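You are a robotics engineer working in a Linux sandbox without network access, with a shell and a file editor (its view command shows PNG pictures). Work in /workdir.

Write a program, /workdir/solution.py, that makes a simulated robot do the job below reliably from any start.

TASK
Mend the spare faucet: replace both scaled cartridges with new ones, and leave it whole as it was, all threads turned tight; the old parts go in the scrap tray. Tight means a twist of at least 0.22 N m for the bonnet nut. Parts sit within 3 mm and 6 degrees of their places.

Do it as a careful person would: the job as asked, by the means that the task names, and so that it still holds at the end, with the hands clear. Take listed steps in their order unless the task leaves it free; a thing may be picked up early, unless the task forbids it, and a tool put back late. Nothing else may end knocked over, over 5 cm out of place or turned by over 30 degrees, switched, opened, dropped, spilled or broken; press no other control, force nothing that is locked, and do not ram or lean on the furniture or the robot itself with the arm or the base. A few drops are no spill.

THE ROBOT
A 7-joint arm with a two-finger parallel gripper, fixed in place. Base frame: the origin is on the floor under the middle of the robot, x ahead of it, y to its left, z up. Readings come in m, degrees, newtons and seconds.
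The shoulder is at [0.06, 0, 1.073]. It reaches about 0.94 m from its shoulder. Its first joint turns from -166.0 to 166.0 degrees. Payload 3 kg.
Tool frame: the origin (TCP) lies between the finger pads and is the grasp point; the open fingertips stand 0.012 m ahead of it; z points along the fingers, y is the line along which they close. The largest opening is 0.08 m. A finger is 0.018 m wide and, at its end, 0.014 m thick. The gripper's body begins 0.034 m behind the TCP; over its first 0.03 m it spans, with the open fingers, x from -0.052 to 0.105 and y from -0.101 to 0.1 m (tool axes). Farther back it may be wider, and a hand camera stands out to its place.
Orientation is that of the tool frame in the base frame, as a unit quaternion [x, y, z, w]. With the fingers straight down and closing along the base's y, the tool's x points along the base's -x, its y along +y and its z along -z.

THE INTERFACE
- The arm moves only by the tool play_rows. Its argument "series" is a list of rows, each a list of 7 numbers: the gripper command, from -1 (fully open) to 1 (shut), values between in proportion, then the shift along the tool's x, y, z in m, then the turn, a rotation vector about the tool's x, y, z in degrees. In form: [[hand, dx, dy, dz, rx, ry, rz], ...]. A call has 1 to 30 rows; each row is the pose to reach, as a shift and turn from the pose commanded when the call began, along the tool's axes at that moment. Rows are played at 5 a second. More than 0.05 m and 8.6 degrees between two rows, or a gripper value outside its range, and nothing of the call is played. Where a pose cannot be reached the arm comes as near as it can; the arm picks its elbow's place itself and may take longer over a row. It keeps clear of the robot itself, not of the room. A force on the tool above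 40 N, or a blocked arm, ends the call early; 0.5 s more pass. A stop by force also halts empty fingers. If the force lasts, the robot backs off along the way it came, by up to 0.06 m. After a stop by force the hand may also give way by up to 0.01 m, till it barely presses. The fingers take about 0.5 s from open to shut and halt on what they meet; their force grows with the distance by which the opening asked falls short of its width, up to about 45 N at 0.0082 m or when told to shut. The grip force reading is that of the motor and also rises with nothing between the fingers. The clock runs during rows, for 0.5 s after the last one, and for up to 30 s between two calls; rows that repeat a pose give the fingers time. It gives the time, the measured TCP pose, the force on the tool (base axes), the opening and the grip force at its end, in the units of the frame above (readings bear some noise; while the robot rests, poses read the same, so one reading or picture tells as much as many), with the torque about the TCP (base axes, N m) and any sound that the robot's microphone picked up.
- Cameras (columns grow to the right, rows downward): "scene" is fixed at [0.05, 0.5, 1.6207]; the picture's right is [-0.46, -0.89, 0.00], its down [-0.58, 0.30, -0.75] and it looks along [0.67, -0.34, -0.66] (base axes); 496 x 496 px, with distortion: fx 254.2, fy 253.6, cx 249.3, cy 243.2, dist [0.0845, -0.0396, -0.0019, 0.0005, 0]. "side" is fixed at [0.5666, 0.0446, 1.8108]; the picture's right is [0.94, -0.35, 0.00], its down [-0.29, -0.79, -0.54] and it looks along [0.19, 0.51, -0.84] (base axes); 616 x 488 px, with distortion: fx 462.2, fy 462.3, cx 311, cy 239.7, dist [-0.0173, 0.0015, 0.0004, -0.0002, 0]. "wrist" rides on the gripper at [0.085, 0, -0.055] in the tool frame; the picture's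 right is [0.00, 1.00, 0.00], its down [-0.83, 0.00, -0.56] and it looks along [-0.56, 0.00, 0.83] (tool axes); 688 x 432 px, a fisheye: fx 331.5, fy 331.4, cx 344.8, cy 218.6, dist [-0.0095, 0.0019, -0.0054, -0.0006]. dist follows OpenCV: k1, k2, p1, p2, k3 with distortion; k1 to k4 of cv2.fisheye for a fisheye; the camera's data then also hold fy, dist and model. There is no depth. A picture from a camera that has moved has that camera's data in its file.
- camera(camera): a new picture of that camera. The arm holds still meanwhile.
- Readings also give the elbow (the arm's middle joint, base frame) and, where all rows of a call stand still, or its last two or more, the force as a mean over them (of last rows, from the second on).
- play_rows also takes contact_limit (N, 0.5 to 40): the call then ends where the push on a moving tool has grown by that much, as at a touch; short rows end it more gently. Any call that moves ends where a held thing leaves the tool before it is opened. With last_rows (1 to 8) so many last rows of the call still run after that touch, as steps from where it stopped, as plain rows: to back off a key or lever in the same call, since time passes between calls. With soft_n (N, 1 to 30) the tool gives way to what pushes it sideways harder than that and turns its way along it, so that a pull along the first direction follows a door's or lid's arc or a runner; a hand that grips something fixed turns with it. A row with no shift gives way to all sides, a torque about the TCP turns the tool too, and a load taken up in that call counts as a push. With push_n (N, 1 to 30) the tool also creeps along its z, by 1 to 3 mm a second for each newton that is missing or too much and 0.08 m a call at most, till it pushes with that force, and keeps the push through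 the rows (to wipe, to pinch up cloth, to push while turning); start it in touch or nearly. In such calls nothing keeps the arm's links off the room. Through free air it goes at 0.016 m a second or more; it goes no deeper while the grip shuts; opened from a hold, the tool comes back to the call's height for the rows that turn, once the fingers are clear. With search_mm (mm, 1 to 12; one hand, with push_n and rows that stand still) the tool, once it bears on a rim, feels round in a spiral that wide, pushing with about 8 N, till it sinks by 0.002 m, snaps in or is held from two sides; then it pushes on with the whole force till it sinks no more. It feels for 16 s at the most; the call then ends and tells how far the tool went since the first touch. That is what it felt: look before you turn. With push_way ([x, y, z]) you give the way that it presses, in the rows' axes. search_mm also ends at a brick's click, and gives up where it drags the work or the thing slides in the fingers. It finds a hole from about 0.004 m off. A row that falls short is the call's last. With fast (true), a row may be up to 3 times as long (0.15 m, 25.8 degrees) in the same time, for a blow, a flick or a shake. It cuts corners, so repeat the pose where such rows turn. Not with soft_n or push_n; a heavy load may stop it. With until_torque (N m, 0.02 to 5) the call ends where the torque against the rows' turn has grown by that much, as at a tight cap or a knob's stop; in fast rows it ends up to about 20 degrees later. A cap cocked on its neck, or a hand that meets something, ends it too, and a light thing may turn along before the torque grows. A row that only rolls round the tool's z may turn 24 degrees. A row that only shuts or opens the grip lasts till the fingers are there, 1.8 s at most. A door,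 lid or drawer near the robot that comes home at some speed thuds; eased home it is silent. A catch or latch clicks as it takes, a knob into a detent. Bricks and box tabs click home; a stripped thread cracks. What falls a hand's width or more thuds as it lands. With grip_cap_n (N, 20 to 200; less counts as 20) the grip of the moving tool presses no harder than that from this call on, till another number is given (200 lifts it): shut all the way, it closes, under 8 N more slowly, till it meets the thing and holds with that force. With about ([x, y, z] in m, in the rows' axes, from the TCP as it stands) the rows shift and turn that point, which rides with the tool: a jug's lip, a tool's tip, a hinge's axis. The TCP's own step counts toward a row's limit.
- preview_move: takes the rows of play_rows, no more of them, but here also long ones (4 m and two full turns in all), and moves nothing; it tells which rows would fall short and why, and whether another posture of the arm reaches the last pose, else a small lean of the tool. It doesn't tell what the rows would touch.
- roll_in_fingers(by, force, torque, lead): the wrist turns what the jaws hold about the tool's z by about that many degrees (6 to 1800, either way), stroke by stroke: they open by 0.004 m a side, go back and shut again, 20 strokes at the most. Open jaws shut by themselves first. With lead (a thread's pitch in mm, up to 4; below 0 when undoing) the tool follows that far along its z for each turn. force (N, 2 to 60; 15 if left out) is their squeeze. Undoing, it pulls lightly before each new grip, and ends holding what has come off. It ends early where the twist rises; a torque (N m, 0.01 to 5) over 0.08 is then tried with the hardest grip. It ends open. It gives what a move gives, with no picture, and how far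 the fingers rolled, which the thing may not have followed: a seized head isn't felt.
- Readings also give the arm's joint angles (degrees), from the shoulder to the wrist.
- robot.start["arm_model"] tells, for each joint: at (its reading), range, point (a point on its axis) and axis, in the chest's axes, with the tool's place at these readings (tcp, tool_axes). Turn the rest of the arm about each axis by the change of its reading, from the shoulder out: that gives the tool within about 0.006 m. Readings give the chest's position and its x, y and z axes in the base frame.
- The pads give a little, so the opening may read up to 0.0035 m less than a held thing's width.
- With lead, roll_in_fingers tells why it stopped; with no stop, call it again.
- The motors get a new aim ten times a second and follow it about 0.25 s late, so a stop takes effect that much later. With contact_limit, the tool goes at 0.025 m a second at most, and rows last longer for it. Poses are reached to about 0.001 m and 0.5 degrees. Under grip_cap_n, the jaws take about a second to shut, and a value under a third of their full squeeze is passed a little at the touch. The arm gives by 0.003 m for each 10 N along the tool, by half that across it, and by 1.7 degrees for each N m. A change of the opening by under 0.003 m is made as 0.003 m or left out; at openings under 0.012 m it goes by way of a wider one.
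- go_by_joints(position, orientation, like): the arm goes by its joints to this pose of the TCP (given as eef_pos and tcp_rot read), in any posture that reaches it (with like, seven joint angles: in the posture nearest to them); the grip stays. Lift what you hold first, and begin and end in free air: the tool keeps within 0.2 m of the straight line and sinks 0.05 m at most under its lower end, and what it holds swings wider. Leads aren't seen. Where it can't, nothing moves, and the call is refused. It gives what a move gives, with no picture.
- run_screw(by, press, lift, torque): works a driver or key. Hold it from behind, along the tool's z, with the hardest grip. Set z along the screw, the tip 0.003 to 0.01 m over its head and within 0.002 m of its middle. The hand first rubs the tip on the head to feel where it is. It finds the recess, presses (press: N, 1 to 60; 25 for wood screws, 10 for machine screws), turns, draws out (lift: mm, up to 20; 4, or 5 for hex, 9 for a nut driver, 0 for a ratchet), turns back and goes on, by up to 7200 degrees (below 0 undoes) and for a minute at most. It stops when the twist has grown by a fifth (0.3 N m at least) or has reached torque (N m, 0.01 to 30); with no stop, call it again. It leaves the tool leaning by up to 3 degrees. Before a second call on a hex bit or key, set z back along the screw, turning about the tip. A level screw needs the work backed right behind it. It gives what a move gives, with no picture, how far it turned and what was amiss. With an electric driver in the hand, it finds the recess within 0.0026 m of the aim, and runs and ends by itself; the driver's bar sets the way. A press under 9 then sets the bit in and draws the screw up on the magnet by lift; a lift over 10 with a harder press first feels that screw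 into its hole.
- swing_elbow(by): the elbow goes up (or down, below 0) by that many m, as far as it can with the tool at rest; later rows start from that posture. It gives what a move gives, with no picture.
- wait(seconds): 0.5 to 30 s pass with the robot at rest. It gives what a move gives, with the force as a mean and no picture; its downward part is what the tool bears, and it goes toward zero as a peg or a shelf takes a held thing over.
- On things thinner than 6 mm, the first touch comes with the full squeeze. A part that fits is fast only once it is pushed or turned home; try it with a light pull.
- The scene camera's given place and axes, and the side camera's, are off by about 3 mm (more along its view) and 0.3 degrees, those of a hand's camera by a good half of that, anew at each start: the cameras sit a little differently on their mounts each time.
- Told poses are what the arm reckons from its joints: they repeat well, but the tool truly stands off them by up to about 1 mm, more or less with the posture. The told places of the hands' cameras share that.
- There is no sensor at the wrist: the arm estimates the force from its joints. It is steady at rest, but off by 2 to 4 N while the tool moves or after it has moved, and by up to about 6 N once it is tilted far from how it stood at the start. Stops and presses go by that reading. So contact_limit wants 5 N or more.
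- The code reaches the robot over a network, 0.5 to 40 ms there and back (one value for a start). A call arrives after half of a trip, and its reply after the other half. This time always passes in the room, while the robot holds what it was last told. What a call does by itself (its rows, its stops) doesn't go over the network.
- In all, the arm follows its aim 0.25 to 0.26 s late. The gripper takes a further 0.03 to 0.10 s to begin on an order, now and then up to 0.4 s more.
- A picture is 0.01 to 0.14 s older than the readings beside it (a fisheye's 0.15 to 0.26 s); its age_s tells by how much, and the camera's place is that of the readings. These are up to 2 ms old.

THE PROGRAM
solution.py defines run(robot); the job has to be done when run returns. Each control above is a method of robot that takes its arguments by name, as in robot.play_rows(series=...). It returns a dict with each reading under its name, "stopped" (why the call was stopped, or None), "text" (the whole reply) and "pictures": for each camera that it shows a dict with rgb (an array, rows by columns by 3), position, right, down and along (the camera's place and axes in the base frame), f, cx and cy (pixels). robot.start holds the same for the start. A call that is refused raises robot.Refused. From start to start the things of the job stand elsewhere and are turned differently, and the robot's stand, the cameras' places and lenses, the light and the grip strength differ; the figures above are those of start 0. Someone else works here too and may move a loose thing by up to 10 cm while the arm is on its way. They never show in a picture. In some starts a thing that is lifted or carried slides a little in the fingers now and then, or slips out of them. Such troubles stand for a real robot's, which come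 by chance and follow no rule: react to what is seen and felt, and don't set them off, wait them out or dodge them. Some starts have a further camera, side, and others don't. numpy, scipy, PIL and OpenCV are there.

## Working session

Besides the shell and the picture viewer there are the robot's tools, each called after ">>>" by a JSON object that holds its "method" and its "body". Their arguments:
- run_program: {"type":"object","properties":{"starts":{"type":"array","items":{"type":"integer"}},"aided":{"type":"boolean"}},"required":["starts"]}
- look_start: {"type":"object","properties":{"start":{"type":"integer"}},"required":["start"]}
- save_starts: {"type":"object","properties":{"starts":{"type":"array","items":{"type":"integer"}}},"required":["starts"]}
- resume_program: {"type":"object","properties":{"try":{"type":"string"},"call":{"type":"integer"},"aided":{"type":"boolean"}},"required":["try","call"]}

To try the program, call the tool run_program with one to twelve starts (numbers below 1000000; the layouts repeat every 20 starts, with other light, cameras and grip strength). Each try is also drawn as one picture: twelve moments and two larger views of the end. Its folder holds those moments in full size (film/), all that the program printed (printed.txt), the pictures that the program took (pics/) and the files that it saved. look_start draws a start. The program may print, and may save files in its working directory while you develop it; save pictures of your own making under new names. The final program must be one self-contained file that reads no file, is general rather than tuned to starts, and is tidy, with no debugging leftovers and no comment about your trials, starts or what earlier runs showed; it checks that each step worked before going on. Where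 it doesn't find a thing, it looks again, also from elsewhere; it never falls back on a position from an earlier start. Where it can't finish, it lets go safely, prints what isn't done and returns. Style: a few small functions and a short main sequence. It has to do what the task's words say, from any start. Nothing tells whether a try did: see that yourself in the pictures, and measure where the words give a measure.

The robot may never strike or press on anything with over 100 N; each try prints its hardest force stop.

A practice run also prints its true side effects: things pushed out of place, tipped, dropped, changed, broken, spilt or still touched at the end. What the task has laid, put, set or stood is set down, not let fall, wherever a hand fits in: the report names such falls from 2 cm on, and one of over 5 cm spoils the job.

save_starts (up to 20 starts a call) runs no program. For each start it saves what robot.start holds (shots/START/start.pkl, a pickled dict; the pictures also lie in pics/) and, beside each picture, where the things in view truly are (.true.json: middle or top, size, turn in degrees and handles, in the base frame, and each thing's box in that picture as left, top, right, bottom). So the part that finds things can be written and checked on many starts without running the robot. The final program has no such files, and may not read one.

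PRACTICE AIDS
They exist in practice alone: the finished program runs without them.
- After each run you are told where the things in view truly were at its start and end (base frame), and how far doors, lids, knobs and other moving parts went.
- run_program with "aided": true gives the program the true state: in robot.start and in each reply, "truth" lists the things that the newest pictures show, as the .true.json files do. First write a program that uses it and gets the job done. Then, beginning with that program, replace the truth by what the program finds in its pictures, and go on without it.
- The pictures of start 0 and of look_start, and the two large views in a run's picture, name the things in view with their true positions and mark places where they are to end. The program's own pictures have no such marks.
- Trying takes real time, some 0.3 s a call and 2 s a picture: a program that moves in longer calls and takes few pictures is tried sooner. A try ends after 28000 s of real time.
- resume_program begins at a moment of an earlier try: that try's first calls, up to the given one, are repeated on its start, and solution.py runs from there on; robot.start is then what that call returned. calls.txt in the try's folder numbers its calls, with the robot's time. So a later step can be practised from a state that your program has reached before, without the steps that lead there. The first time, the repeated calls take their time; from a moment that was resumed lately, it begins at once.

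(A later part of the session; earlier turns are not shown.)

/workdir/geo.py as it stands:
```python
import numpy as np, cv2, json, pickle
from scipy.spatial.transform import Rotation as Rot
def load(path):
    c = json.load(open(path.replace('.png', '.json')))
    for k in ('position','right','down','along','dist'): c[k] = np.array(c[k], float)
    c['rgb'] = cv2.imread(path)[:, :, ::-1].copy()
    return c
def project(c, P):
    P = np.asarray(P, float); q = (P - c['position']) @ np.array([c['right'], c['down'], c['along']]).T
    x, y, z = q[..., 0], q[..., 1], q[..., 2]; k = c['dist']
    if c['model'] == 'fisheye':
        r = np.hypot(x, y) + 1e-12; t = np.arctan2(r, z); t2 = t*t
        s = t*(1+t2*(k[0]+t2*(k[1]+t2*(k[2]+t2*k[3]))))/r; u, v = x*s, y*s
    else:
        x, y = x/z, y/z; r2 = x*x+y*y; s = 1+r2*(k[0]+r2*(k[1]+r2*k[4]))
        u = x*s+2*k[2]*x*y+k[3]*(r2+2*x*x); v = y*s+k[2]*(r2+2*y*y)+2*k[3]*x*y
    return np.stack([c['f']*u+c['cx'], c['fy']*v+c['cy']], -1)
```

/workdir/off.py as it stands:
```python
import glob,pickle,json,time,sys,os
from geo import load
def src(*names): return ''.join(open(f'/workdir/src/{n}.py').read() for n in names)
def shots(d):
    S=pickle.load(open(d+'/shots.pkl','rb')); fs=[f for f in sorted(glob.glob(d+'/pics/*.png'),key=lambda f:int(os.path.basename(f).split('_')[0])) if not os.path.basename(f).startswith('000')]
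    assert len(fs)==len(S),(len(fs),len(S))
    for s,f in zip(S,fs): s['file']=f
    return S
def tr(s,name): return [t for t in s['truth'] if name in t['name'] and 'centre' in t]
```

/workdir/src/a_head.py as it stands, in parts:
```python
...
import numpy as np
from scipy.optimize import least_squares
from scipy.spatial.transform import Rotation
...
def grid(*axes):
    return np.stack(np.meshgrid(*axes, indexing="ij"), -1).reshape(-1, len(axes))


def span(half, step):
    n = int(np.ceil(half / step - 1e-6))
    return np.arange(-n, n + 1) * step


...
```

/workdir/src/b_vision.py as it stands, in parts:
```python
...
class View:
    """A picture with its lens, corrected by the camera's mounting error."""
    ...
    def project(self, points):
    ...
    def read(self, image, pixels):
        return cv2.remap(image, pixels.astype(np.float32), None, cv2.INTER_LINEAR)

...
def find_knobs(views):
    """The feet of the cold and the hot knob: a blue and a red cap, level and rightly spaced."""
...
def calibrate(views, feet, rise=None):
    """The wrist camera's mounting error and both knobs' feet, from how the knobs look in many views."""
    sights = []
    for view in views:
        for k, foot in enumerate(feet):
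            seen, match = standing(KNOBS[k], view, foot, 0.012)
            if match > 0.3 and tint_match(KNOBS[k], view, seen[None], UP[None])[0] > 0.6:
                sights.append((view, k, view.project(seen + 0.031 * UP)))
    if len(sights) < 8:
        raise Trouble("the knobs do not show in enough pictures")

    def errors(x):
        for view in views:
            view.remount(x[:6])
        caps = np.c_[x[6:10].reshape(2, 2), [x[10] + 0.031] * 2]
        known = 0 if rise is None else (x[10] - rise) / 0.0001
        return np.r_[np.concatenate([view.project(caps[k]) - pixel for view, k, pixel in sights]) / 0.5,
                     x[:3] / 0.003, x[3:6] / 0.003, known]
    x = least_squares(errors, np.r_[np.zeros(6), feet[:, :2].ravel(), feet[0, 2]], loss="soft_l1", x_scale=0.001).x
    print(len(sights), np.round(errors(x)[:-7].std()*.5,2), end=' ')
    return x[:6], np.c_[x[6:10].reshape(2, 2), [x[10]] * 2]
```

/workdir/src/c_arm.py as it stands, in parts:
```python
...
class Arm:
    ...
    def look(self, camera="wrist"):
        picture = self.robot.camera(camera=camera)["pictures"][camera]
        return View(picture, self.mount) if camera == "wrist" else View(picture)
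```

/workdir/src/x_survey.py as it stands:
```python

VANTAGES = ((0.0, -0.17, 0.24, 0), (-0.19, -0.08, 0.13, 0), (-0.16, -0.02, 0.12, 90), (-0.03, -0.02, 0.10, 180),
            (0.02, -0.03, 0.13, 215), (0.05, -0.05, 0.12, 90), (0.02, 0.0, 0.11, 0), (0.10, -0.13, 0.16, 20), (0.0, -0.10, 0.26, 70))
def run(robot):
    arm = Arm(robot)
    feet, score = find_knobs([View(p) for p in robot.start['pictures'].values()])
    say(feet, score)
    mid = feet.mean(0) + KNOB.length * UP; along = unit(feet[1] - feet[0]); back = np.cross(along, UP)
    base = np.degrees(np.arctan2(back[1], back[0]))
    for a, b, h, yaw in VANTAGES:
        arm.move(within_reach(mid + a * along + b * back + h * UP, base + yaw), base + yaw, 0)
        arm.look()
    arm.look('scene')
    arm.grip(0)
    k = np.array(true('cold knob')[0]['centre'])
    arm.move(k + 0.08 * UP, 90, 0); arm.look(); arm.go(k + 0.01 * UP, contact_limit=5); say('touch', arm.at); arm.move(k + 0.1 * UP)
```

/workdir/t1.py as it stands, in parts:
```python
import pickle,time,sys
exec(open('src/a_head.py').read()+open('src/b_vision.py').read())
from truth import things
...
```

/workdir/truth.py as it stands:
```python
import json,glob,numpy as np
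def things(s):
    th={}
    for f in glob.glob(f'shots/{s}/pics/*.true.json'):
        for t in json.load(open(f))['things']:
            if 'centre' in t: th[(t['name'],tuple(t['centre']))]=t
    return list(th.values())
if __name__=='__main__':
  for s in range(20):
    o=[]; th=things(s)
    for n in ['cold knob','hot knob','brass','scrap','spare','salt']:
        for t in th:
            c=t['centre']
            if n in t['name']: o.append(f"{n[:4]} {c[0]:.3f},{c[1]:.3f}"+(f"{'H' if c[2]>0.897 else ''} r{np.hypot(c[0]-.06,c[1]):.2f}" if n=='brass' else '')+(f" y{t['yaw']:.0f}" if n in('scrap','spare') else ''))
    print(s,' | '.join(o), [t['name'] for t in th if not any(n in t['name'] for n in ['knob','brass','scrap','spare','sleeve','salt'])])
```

```bash
cd /workdir; cat > t3.py <<'E'
from off import *
exec(src('a_head','b_vision','c_arm'))
np.set_printoptions(suppress=True,linewidth=200)
out=[]
for d in sorted(glob.glob('runs/02[01]_*')):
    S=shots(d); V=[View(load(s['file'])) for s in S if s['camera']=='wrist']
    f,_=find_knobs(V[:1]); m,f=calibrate(V,f,0.9512)
    out.append((d,[(v.picture) for v in V],m,f,S))
pickle.dump(out,open('v/cal.pkl','wb'))
E
python3 t3.py; cat > t4.py <<'E'
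from off import *
exec(src('a_head','b_vision','c_arm'))
def clear_of_hand(view):
    h,w=view.rgb.shape[:2]
    rays=view.rays(grid(np.arange(h),np.arange(w))[:,::-1]) @ view.axes.T
    x,y,z=rays.T
    ok=(y<0.27*z)|((np.abs(x)<0.2*z)&(y<0.55*z))
    ok&=np.hypot(x,y)<1.55*z
    return ok.reshape(h,w)
ims=[]
for d,P,m,f,S in pickle.load(open('v/cal.pkl','rb'))[:4]:
    t0=time.time(); V=[View(p,m) for p in P[:9]]; mid=f.mean(0); z0=mid[2]-0.091
    xs=mid[0]+np.arange(-.24,.36,.004); ys=mid[1]+np.arange(-.4,.5,.004); cells=grid(xs,ys).astype(np.float32)
    ok=clear_of_hand(V[0])
    E=[np.dstack([cv2.dilate((np.linalg.norm(v.sharp,axis=2)>0.4).astype(np.uint8),cv2.getStructuringElement(2,(5,5)))&ok,ok]).astype(np.float32) for v in V]
    H=np.zeros((len(xs),len(ys)))
    for h in np.arange(0.005,0.3,0.005):
        pts=np.c_[cells,np.full(len(cells),z0+h,np.float32)].reshape(len(xs),len(ys),3)
        s=sum(v.read(e,v.project(pts)) for v,e in zip(V,E))
        H[(s[...,1]>3.5)&(s[...,0]>0.8*s[...,1])]=h
    pts=np.c_[cells,np.full(len(cells),z0,np.float32)].reshape(len(xs),len(ys),3)
    R=np.array([np.where(v.read(e,v.project(pts))[...,1:]>.9,v.read(v.rgb,v.project(pts)),np.nan) for v,e in zip(V,E)])
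    med=np.nan_to_num(np.nanmedian(R,0)).astype(np.uint8)[:,:,::-1]
    c=cv2.applyColorMap(np.clip(H/0.2*255,0,255).astype(np.uint8),cv2.COLORMAP_TURBO); c[H==0]=0
    ims.append(cv2.resize(np.hstack([med,c])[::-1,::-1],None,fx=3,fy=3,interpolation=cv2.INTER_NEAREST)); print(time.time()-t0)
cv2.imwrite('v/a.png',np.vstack(ims))
E
python3 t4.py 2>&1 | grep -v -i warn
```

```text
18 0.43 18 0.63 18 0.45 18 0.41 18 0.56   med=np.nan_to_num(np.nanmedian(R,0)).astype(np.uint8)[:,:,::-1]
2.47293758392334
2.9818153381347656
2.3111400604248047
2.4896764755249023
```

View /workdir/v/a.png

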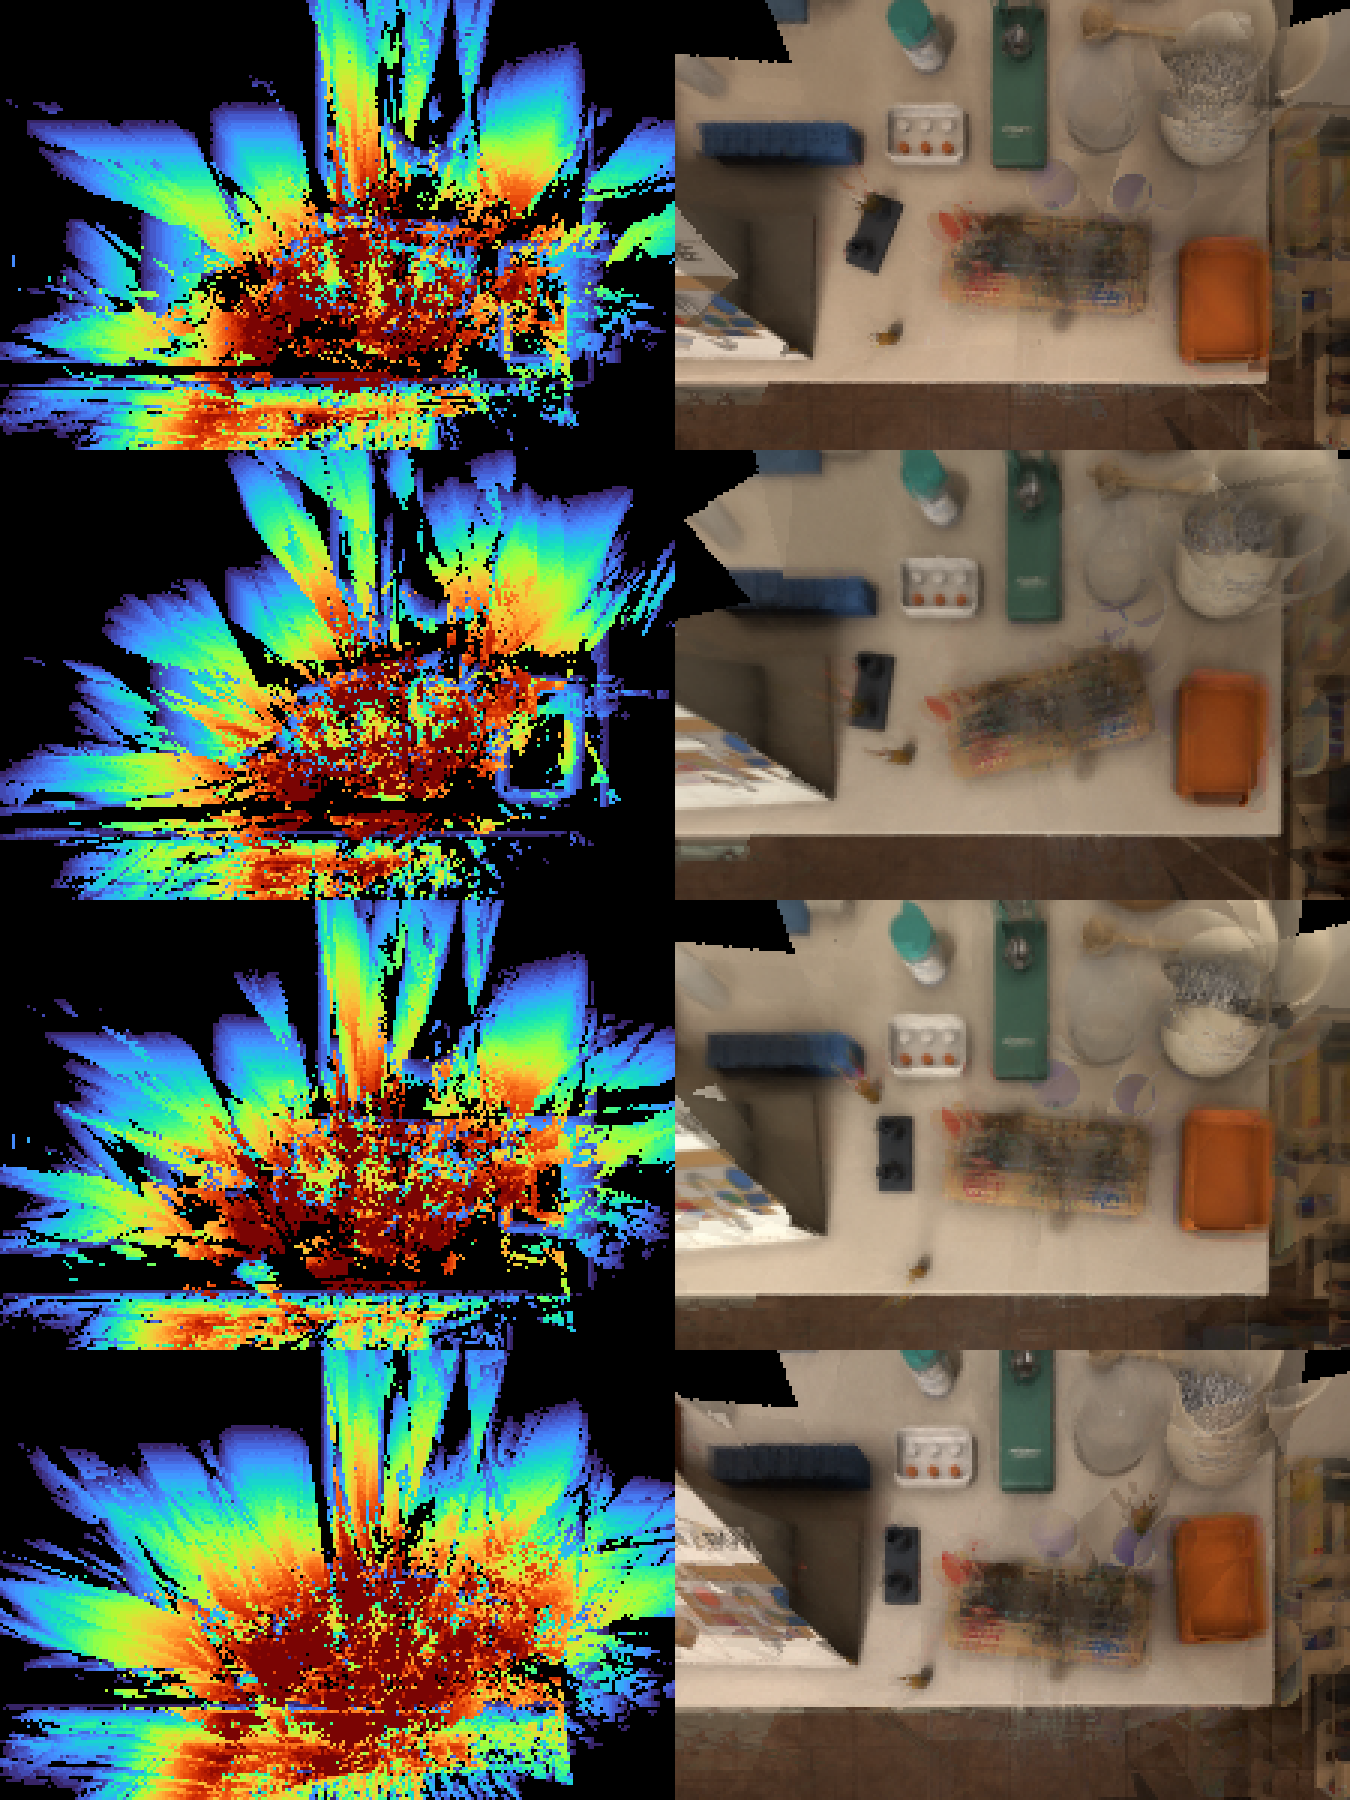

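```bash
cd /workdir; cat > t4.py <<'E'
from off import *
exec(src('a_head','b_vision','c_arm'))
CELL=0.002
def clear_of_hand(view,pts):
    x,y,z=np.moveaxis((pts-view.eye)@view.axes.T,-1,0)
    return ((y<0.25*z)|((np.abs(x)<0.2*z)&(y<0.5*z)))&(np.hypot(x,y)<1.55*z)&(y>-0.72*z)
ims=[]
for d,P,m,f,S in pickle.load(open('v/cal.pkl','rb'))[:4]:
    t0=time.time(); V=[View(p,m) for p in P[:9]]; mid=f.mean(0); z0=mid[2]-0.091
    o=mid[:2]-[.26,.5]; N=(370,560)
    pts=np.concatenate([o+grid(np.arange(N[0]),np.arange(N[1])).reshape(*N,2)*CELL,np.full((*N,1),z0)],2).astype(np.float32)
    G=[];OK=[]
    for v in V:
        px=v.project(pts); ok=clear_of_hand(v,pts)&(px[...,1]>2)&(px[...,0]>2)&(px[...,0]<685)
        g=np.log(v.read(cv2.GaussianBlur(v.rgb.mean(2),(0,0),0.8),px)+8)
        g=g-cv2.GaussianBlur(g,(0,0),2.5); g=g/np.sqrt(cv2.GaussianBlur(g*g,(0,0),2.5)+0.012**2)
        ok=cv2.erode(ok.astype(np.float32),np.ones((7,7)))
        G.append(np.dstack([g*ok,ok])); 
    hs=np.arange(-0.03,0.27,0.003)
    clouds=[]
    for r,v in enumerate(V):
        near=np.argsort([np.linalg.norm(u.eye-v.eye) for u in V])[1:6]
        best=np.zeros(N,np.float32); bh=np.zeros(N,np.float32)
        er=(v.eye[:2]-o)/CELL; Hr=v.eye[2]-z0
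        for h in hs:
            tot=0
            for k in near:
                ek=(V[k].eye[:2]-o)/CELL; Hk=V[k].eye[2]-z0
                a=(Hr-h)/Hr; b=Hk/(Hk-h); t=ek+(er*(1-a)-ek)*b
                tot=tot+cv2.warpAffine(G[k],np.array([[a*b,0,t[1]],[0,a*b,t[0]]]),N[::-1],flags=cv2.INTER_LINEAR|cv2.WARP_INVERSE_MAP)
            s=cv2.GaussianBlur(G[r][...,0]*tot[...,0]/np.maximum(tot[...,1],2.5),(0,0),2.5)
            up=s>best; best[up]=s[up]; bh[up]=h
        ij=np.argwhere((best>0.4)&(np.abs(G[r][...,0])>0.5)); h=bh[tuple(ij.T)]
        clouds.append(np.c_[er+(ij-er)*((Hr-h)/Hr)[:,None],h/CELL]*CELL)
    from scipy.spatial import cKDTree
    allp=np.vstack(clouds); votes=sum(cKDTree(c).query(allp,distance_upper_bound=0.004)[0]<1 for c in clouds)
    p=allp[(votes>=3)&(allp[:,2]>0.005)]; ij=np.clip((p[:,:2]/CELL).round().astype(int),0,np.array(N)-1)
    H=np.zeros(N); np.maximum.at(H,tuple(ij.T),p[:,2])
    c=cv2.applyColorMap(np.clip(H/0.2*255,0,255).astype(np.uint8),cv2.COLORMAP_TURBO); c[H==0]=0
    ims.append(cv2.resize(c[::-1,::-1],None,fx=1.5,fy=1.5,interpolation=cv2.INTER_NEAREST)); print(time.time()-t0)
cv2.imwrite('v/a.png',np.vstack([np.hstack(ims[:2]),np.hstack(ims[2:])]))
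E
python3 t4.py 2>&1 | grep -v -i warn
```

```text
24.496097326278687
21.287753343582153
18.534587860107422
21.73214077949524
```

View /workdir/v/a.png

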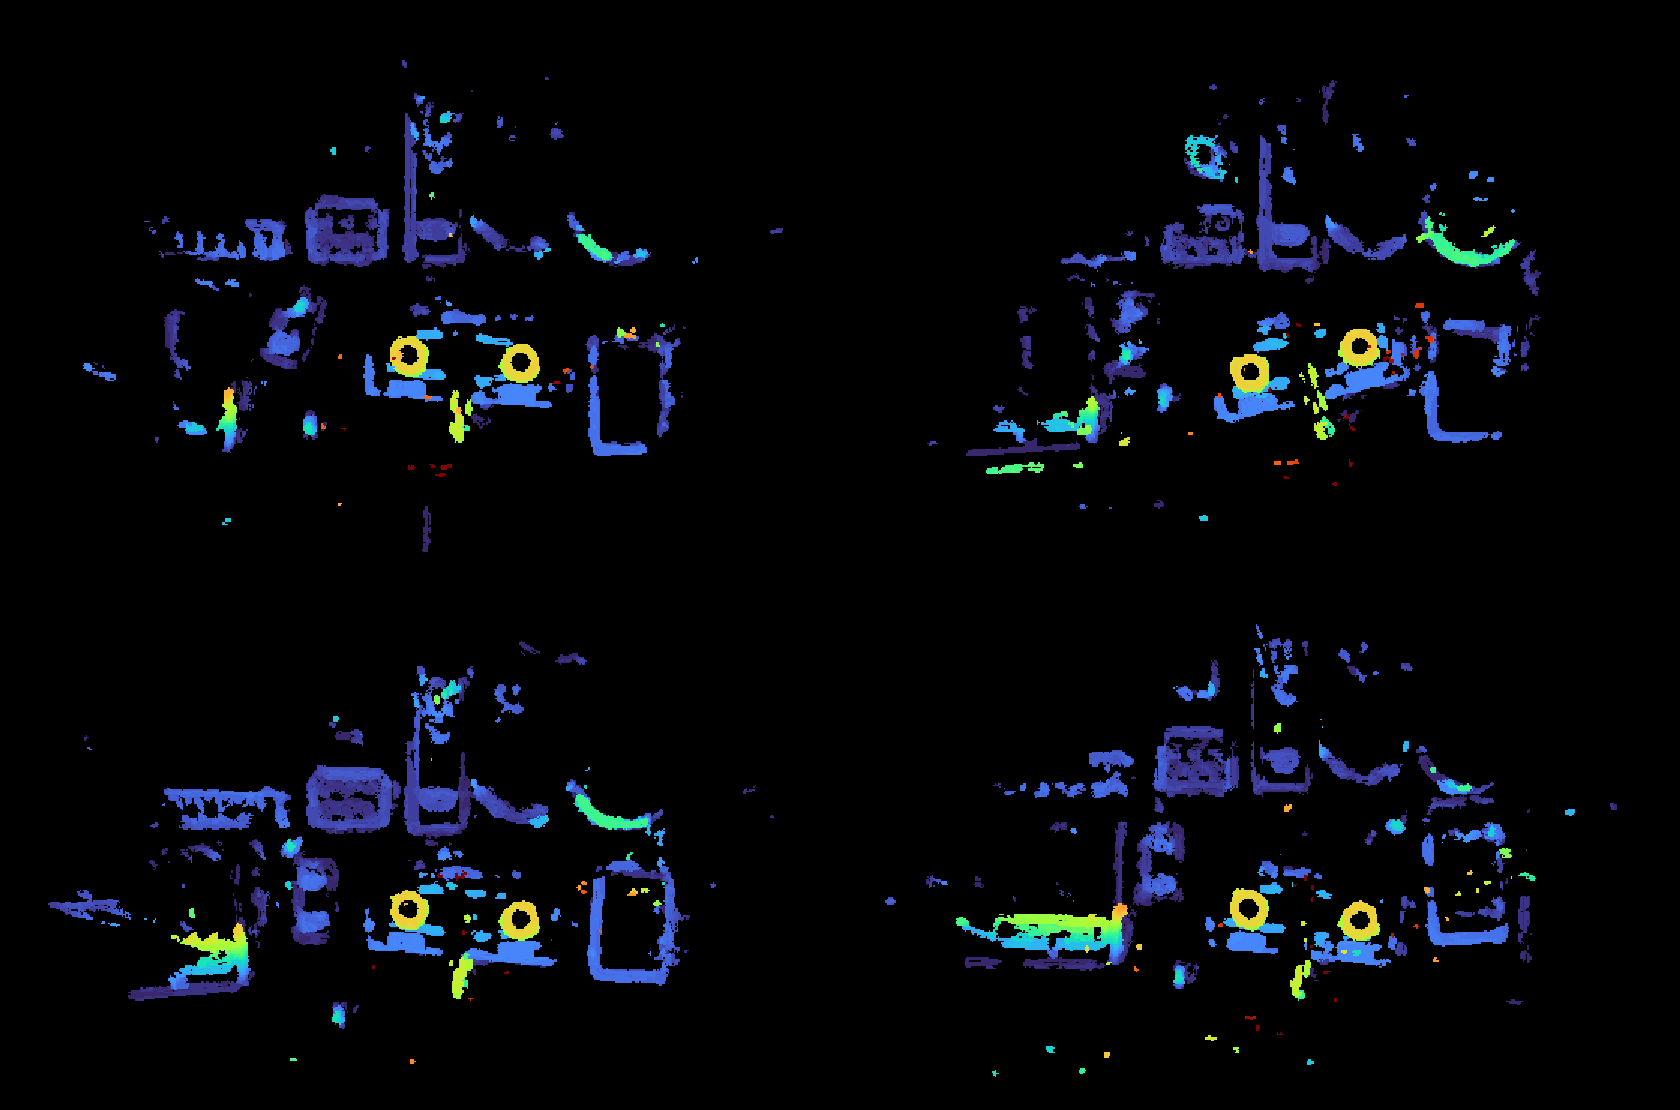

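```bash
cd /workdir; python3 - <<'E'
s=open('src/x_survey.py').read()
i=s.index('VANTAGES'); j=s.index('def run')
s=s[:i]+'''VANTAGES = [(a, -0.13 + 0.06 * (i % 2), 0.24, 0) for i, a in enumerate(np.linspace(-0.22, 0.13, 8))] + [(0.02, -0.02, 0.10, 0), (-0.10, -0.02, 0.10, 90), (-0.03, -0.02, 0.10, 180), (0.02, -0.03, 0.11, 215)]
'''+s[j:]
s=s.replace("    arm.look('scene')\n","")
open('src/x_survey.py','w').write(s)
s=open('src/b_vision.py').read()
s=s.replace("    print(len(sights), np.round(errors(x)[:-7].std()*.5,2), end=' ')\n","    errors(x)\n")
open('src/b_vision.py','w').write(s)
E
cat src/a_head.py src/b_vision.py src/c_arm.py src/x_survey.py src/dbg.py > solution.py
```

```text
(no output)
```

>>> {"method": "run_program", "body": {"starts": [7,8,11,13]}}

```text
start 7: the program ran to its end; ended at 26 s after 25 calls; force stops 0; side effects: none; picture: runs/022_start7/film.png
truly, at the start (base frame, m): spare faucet middle [0.557, 0.305, 0.919], turned -96.0 degrees; brass cartridge middle [0.502, 0.469, 0.894], turned 90.0 degrees; trim sleeve middle [0.594, 0.377, 0.928], turned -96.0 degrees; brass cartridge middle [0.705, 0.179, 0.894], turned -73.0 degrees; trim sleeve middle [0.579, 0.228, 0.928], turned -96.0 degrees; hot knob middle [0.594, 0.377, 0.968], turned -96.0 degrees; cold knob middle [0.579, 0.228, 0.968], turned -96.0 degrees; scrap tray top [0.626, 0.087, 0.864], turned -86.0 degrees; scrap tray middle [0.626, 0.087, 0.872], turned -86.0 degrees
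truly, at the end (base frame, m): spare faucet middle [0.557, 0.305, 0.919], turned -96.0 degrees; brass cartridge middle [0.502, 0.469, 0.894], turned 90.0 degrees; trim sleeve middle [0.594, 0.377, 0.928], turned -96.0 degrees; brass cartridge middle [0.705, 0.179, 0.894], turned -73.0 degrees; trim sleeve middle [0.579, 0.228, 0.928], turned -96.0 degrees; hot knob middle [0.594, 0.377, 0.968], turned -96.0 degrees; cold knob middle [0.579, 0.228, 0.968], turned -96.0 degrees; scrap tray top [0.626, 0.087, 0.864], turned -86.0 degrees; cartridge holder middle [0.655, 0.495, 0.871], turned -90.0 degrees; scrap tray middle [0.626, 0.087, 0.872], turned -86.0 degrees; vitamin tablet middle [0.776, 0.424, 0.867], turned -90.0 degrees; glass blending bowl middle [0.812, 0.222, 0.885], turned -90.0 degrees; tablet dish middle [0.79, 0.45, 0.868], turned -90.0 degrees; calcium tablet middle [0.804, 0.48, 0.867], turned -90.0 degrees; tablet press middle [0.85, 0.33, 0.886], turned -90.0 degrees; top right bench drawer middle [0.666, 0.296, 0.714], slid to 0.0 (shut 0.0, open 0.359)
truly, parts that move: saturday morning lid turns from 0 (shut) to 110 (open) degrees: -0 at the start, -0 to -0 on the way, -0 at the end; friday morning lid turns from 0 (shut) to 110 (open) degrees: -0 at the start, -0 to -0 on the way, -0 at the end; top right bench drawer slides from 0 (shut) to 359 (open) mm: 0 at the start, 0 to 0 on the way, 0 at the end; tablet press lever turns from 0 (shut) to 95 (open) degrees: 95 at the start, 95 to 95 on the way, 95 at the end
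Traceback (most recent call last):
  File "solution.py", line 394, in run
    try: _run(SPY)
         ~~~~^^^^^
  File "solution.py", line 361, in run
    k = np.array(true('cold knob')[0]['centre'])
                 ~~~~~~~~~~~~~~~~~^^^
IndexError: list index out of range

cpu 3

start 8: the program ran to its end; ended at 25 s after 25 calls; force stops 0; side effects: none; picture: runs/022_start8/film.png
truly, at the start (base frame, m): spare faucet middle [0.498, 0.506, 0.919], turned -107.0 degrees; brass cartridge middle [0.469, 0.694, 0.894], turned 10.0 degrees; trim sleeve middle [0.549, 0.569, 0.928], turned -107.0 degrees; brass cartridge middle [0.421, 0.735, 0.894], turned -73.0 degrees; trim sleeve middle [0.504, 0.426, 0.928], turned -107.0 degrees; hot knob middle [0.549, 0.569, 0.968], turned -107.0 degrees; cold knob middle [0.504, 0.426, 0.968], turned -107.0 degrees; scrap tray top [0.529, 0.274, 0.864], turned -93.0 degrees; scrap tray middle [0.529, 0.274, 0.872], turned -93.0 degrees; cartridge holder middle [0.555, 0.695, 0.871], turned -90.0 degrees
truly, at the end (base frame, m): spare faucet middle [0.498, 0.506, 0.919], turned -107.0 degrees; brass cartridge middle [0.469, 0.694, 0.894], turned 10.0 degrees; trim sleeve middle [0.549, 0.569, 0.928], turned -107.0 degrees; brass cartridge middle [0.421, 0.735, 0.894], turned -73.0 degrees; trim sleeve middle [0.504, 0.426, 0.928], turned -107.0 degrees; hot knob middle [0.549, 0.569, 0.968], turned -107.0 degrees; cold knob middle [0.504, 0.426, 0.968], turned -107.0 degrees; scrap tray top [0.529, 0.274, 0.864], turned -93.0 degrees; cartridge holder middle [0.555, 0.695, 0.871], turned -90.0 degrees; vitamin tablet middle [0.676, 0.624, 0.867], turned -90.0 degrees; vitamin tablet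 middle [0.676, 0.652, 0.867], turned -90.0 degrees; glass blending bowl middle [0.712, 0.422, 0.885], turned -90.0 degrees; calcium tablet middle [0.704, 0.624, 0.867], turned -90.0 degrees; tablet dish middle [0.69, 0.65, 0.868], turned -90.0 degrees; vitamin tablet middle [0.676, 0.68, 0.867], turned -90.0 degrees; calcium tablet middle [0.704, 0.652, 0.867], turned -90.0 degrees
truly, parts that move: tablet press lever turns from 0 (shut) to 95 (open) degrees: 95 at the start, 95 to 95 on the way, 95 at the end; saturday morning lid turns from 0 (shut) to 110 (open) degrees: -0 at the start, -0 to -0 on the way, -0 at the end
Traceback (most recent call last):
  File "solution.py", line 394, in run
    try: _run(SPY)
         ~~~~^^^^^
  File "solution.py", line 361, in run
    k = np.array(true('cold knob')[0]['centre'])
                 ~~~~~~~~~~~~~~~~~^^^
IndexError: list index out of range

cpu 3

start 11: the program ran to its end; ended at 24 s after 25 calls; force stops 0; side effects: none; picture: runs/022_start11/film.png
truly, at the start (base frame, m): spare faucet middle [0.593, 0.445, 0.919], turned -94.0 degrees; brass cartridge middle [0.53, 0.648, 0.894], turned -114.0 degrees; trim sleeve middle [0.628, 0.518, 0.928], turned -94.0 degrees; brass cartridge middle [0.694, 0.66, 0.9], turned -111.0 degrees; trim sleeve middle [0.618, 0.368, 0.928], turned -94.0 degrees; hot knob middle [0.628, 0.518, 0.968], turned -94.0 degrees; cold knob middle [0.618, 0.368, 0.968], turned -94.0 degrees; scrap tray top [0.574, 0.223, 0.864], turned -89.0 degrees; scrap tray middle [0.574, 0.223, 0.872], turned -89.0 degrees
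truly, at the end (base frame, m): spare faucet middle [0.593, 0.445, 0.919], turned -94.0 degrees; brass cartridge middle [0.53, 0.648, 0.894], turned -114.0 degrees; trim sleeve middle [0.628, 0.518, 0.928], turned -94.0 degrees; brass cartridge middle [0.694, 0.66, 0.9], turned -111.0 degrees; trim sleeve middle [0.618, 0.368, 0.928], turned -94.0 degrees; hot knob middle [0.628, 0.518, 0.968], turned -94.0 degrees; cold knob middle [0.618, 0.368, 0.968], turned -94.0 degrees; scrap tray top [0.574, 0.223, 0.864], turned -89.0 degrees; vitamin tablet middle [0.776, 0.574, 0.867], turned -90.0 degrees; cartridge holder middle [0.667, 0.67, 0.871], turned -111.0 degrees; glass blending bowl middle [0.812, 0.372, 0.885], turned -90.0 degrees; vitamin tablet middle [0.776, 0.602, 0.867], turned -90.0 degrees; calcium tablet middle [0.804, 0.574, 0.867], turned -90.0 degrees; tablet dish middle [0.79, 0.6, 0.868], turned -90.0 degrees; scrap tray middle [0.574, 0.223, 0.872], turned -89.0 degrees; vitamin tablet middle [0.776, 0.63, 0.867], turned -90.0 degrees
truly, parts that move: tablet press lever turns from 0 (shut) to 95 (open) degrees: 95 at the start, 95 to 95 on the way, 95 at the end
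Traceback (most recent call last):
  File "solution.py", line 394, in run
    try: _run(SPY)
         ~~~~^^^^^
  File "solution.py", line 361, in run
    k = np.array(true('cold knob')[0]['centre'])
                 ~~~~~~~~~~~~~~~~~^^^
IndexError: list index out of range

cpu 3

start 13: the program ran to its end; ended at 25 s after 25 calls; force stops 0; side effects: none; picture: runs/022_start13/film.png
truly, at the start (base frame, m): spare faucet middle [0.596, 0.454, 0.919], turned -77.0 degrees; brass cartridge middle [0.631, 0.695, 0.9], turned -98.0 degrees; trim sleeve middle [0.608, 0.534, 0.928], turned -77.0 degrees; brass cartridge middle [0.572, 0.649, 0.894], turned 2.0 degrees; trim sleeve middle [0.643, 0.388, 0.928], turned -77.0 degrees; hot knob middle [0.608, 0.534, 0.968], turned -77.0 degrees; cold knob middle [0.643, 0.388, 0.968], turned -77.0 degrees; scrap tray top [0.596, 0.243, 0.864], turned -91.0 degrees; scrap tray middle [0.596, 0.243, 0.872], turned -91.0 degrees
truly, at the end (base frame, m): spare faucet middle [0.596, 0.454, 0.919], turned -77.0 degrees; brass cartridge middle [0.631, 0.695, 0.9], turned -98.0 degrees; trim sleeve middle [0.608, 0.534, 0.928], turned -77.0 degrees; brass cartridge middle [0.572, 0.649, 0.894], turned 2.0 degrees; trim sleeve middle [0.643, 0.388, 0.928], turned -77.0 degrees; hot knob middle [0.608, 0.534, 0.968], turned -77.0 degrees; cold knob middle [0.643, 0.388, 0.968], turned -77.0 degrees; scrap tray top [0.596, 0.243, 0.864], turned -91.0 degrees; vitamin tablet middle [0.776, 0.574, 0.867], turned -90.0 degrees; glass blending bowl middle [0.812, 0.372, 0.885], turned -90.0 degrees; vitamin tablet middle [0.776, 0.602, 0.867], turned -90.0 degrees; scrap tray middle [0.596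, 0.243, 0.872], turned -91.0 degrees; calcium tablet middle [0.804, 0.574, 0.867], turned -90.0 degrees; cartridge holder middle [0.659, 0.691, 0.871], turned -98.0 degrees; tablet dish middle [0.79, 0.6, 0.868], turned -90.0 degrees; vitamin tablet middle [0.776, 0.63, 0.867], turned -90.0 degrees
truly, parts that move: tablet press lever turns from 0 (shut) to 95 (open) degrees: 95 at the start, 95 to 95 on the way, 95 at the end
Traceback (most recent call last):
  File "solution.py", line 394, in run
    try: _run(SPY)
         ~~~~^^^^^
  File "solution.py", line 361, in run
    k = np.array(true('cold knob')[0]['centre'])
                 ~~~~~~~~~~~~~~~~~^^^
IndexError: list index out of range

cpu 2
```

```bash
cd /workdir; cat > t3.py <<'E'
from off import *
exec(src('a_head','b_vision','c_arm'))
from truth import things
np.set_printoptions(suppress=True,linewidth=200)
out=[]
for d in sorted(glob.glob('runs/022_*')):
    S=shots(d); V=[View(load(s['file'])) for s in S if s['camera']=='wrist']
    th=things(int(d.split('start')[1])); T=np.array([[t for t in th if n in t['name']][0]['centre'] for n in ('cold knob','hot knob')])-[0,0,.017]
    f,_=find_knobs(V[3:5]); m,f=calibrate(V,f,0.9512); print(d,np.round(m*1e3,1),np.round((f-T)*1e3,1).ravel())
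    out.append((d,[(v.picture) for v in V],m,f,S))
pickle.dump(out,open('v/cal.pkl','wb'))
E
python3 t3.py; cat > src/d_stereo.py <<'E'


def past_the_hand(view, points):
    """Whether the wrist camera sees these points, clear of the open fingers and the picture's border."""
    x, y, z = np.moveaxis((points - view.eye) @ view.axes.T, -1, 0)
    between = (np.abs(x) < 0.2 * z) & (y < 0.5 * z) | (np.abs(x) > 1.1 * z) & (y < 0.45 * z)
    return ((y < 0.25 * z) | between) & (y > -0.72 * z) & (np.hypot(x, y) < 1.55 * z)


def texture_from_above(view, slopes):
    """The picture's fine texture as a camera looking straight down would see it, and where it is valid."""
    points = view.eye + np.dstack([slopes, -np.ones(slopes.shape[:2])])
    grey = np.log(view.read(view.rgb.mean(2), view.project(points)) + 8)
    fine = cv2.GaussianBlur(grey, (0, 0), 0.8) - cv2.GaussianBlur(grey, (0, 0), 2.5)
    valid = cv2.erode(past_the_hand(view, points).astype(np.float32), np.ones((7, 7)))
    return np.dstack([valid * fine / np.sqrt(cv2.GaussianBlur(fine ** 2, (0, 0), 2.5) + 0.008 ** 2), valid])


def surface_points(views, focal=200):
    """Points on the things in view, by stereo between pictures taken side by side at one height."""
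    us, vs = np.arange(-0.4, 1.8, 1 / focal), span(1.6, 1 / focal)
    slopes = grid(us, vs).reshape(len(us), len(vs), 2)
    textures = [texture_from_above(view, slopes) for view in views]
    clouds = []
    for view, texture in zip(views, textures):
        others = np.argsort([np.linalg.norm(other.eye - view.eye) for other in views])[1:5]
        best, depth = np.zeros((2, len(us), len(vs)), np.float32)
        for nearness in np.arange(0.7, 8, 0.04):
            total = 0
            for k in others:
                shift = (views[k].eye - view.eye) * nearness * focal
                total = total + cv2.warpAffine(textures[k], np.array([[1, 0, shift[1]], [0, 1, shift[0]]]), best.shape[::-1])
            alike = cv2.GaussianBlur(texture[..., 0] * total[..., 0] / np.maximum(total[..., 1], 1.9), (0, 0), 2.5)
            depth[alike > best] = 1 / nearness
            best = np.maximum(best, alike)
        sure = (best > 0.4) & (np.abs(texture[..., 0]) > 0.4)
        clouds.append(view.eye + np.c_[slopes[sure], -np.ones(sure.sum())] * depth[sure][:, None])
    points = np.vstack(clouds)
    votes = sum(cKDTree(cloud).query(points, distance_upper_bound=0.004)[0] < 1 for cloud in clouds)
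    return points, votes
E
sed -i 's/^from scipy.optimize import least_squares/from scipy.optimize import least_squares\nfrom scipy.spatial import cKDTree/' src/a_head.py
cat > t4.py <<'E'
from off import *
exec(src('a_head','b_vision','c_arm','d_stereo'))
ims=[]; CELL=.002; out=[]
for d,P,m,f,S in pickle.load(open('v/cal.pkl','rb'))[:4]:
    t0=time.time(); V=[View(p,m) for p in P[:8]]; mid=f.mean(0); z0=mid[2]-0.091
    o=mid[:2]-[.26,.5]; N=(370,560); print([round(v.eye[2],4) for v in V])
    p,votes=surface_points(V); out.append((p,votes)); p=p[(votes>=3)&(p[:,2]>z0+.005)]-np.r_[o,z0]
    ij=np.clip((p[:,:2]/CELL).round().astype(int),0,np.array(N)-1)
    H=np.zeros(N); np.maximum.at(H,tuple(ij.T),p[:,2])
    c=cv2.applyColorMap(np.clip(H/0.2*255,0,255).astype(np.uint8),cv2.COLORMAP_TURBO); c[H==0]=0
    ims.append(cv2.resize(c[::-1,::-1],None,fx=1.5,fy=1.5,interpolation=cv2.INTER_NEAREST)); print(time.time()-t0)
cv2.imwrite('v/a.png',np.vstack([np.hstack(ims[:2]),np.hstack(ims[2:])])); pickle.dump(out,open('v/cloud.pkl','wb'))
E
python3 t4.py 2>&1 | sed 's/np.float64//g'
```

```text
runs/022_start11 [-0.4 -0.4 -2.3  3.1  0.4  3.2] [ 0.5 -0.7  0.2  0.2 -1.2  0.2]
runs/022_start13 [ 2.7  1.2 -2.3 -1.3  2.2  4.6] [-0.1  0.1  0.2  0.2 -0.2  0.2]
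runs/022_start7 [ 1.4  1.3  1.9  4.4  3.3 -0.1] [-0.7 -0.3  0.2 -0.8 -0.7  0.2]
runs/022_start8 [ 0.3  1.4 -3.9  4.8 -5.1 -0.5] [ 0.3 -0.2  0.2 -0.8 -0.2  0.2]
[(1.2771), (1.2771), (1.2777), (1.2765), (1.2776), (1.2767), (1.278), (1.2768)]
36.87247109413147
[(1.273), (1.2732), (1.273), (1.2723), (1.2745), (1.2726), (1.2738), (1.2724)]
42.038872480392456
[(1.2799), (1.2803), (1.28), (1.2804), (1.2801), (1.2805), (1.2808), (1.2791)]
39.2353937625885
[(1.2755), (1.2744), (1.276), (1.2752), (1.2754), (1.2743), (1.276), (1.2763)]
48.34868550300598
```

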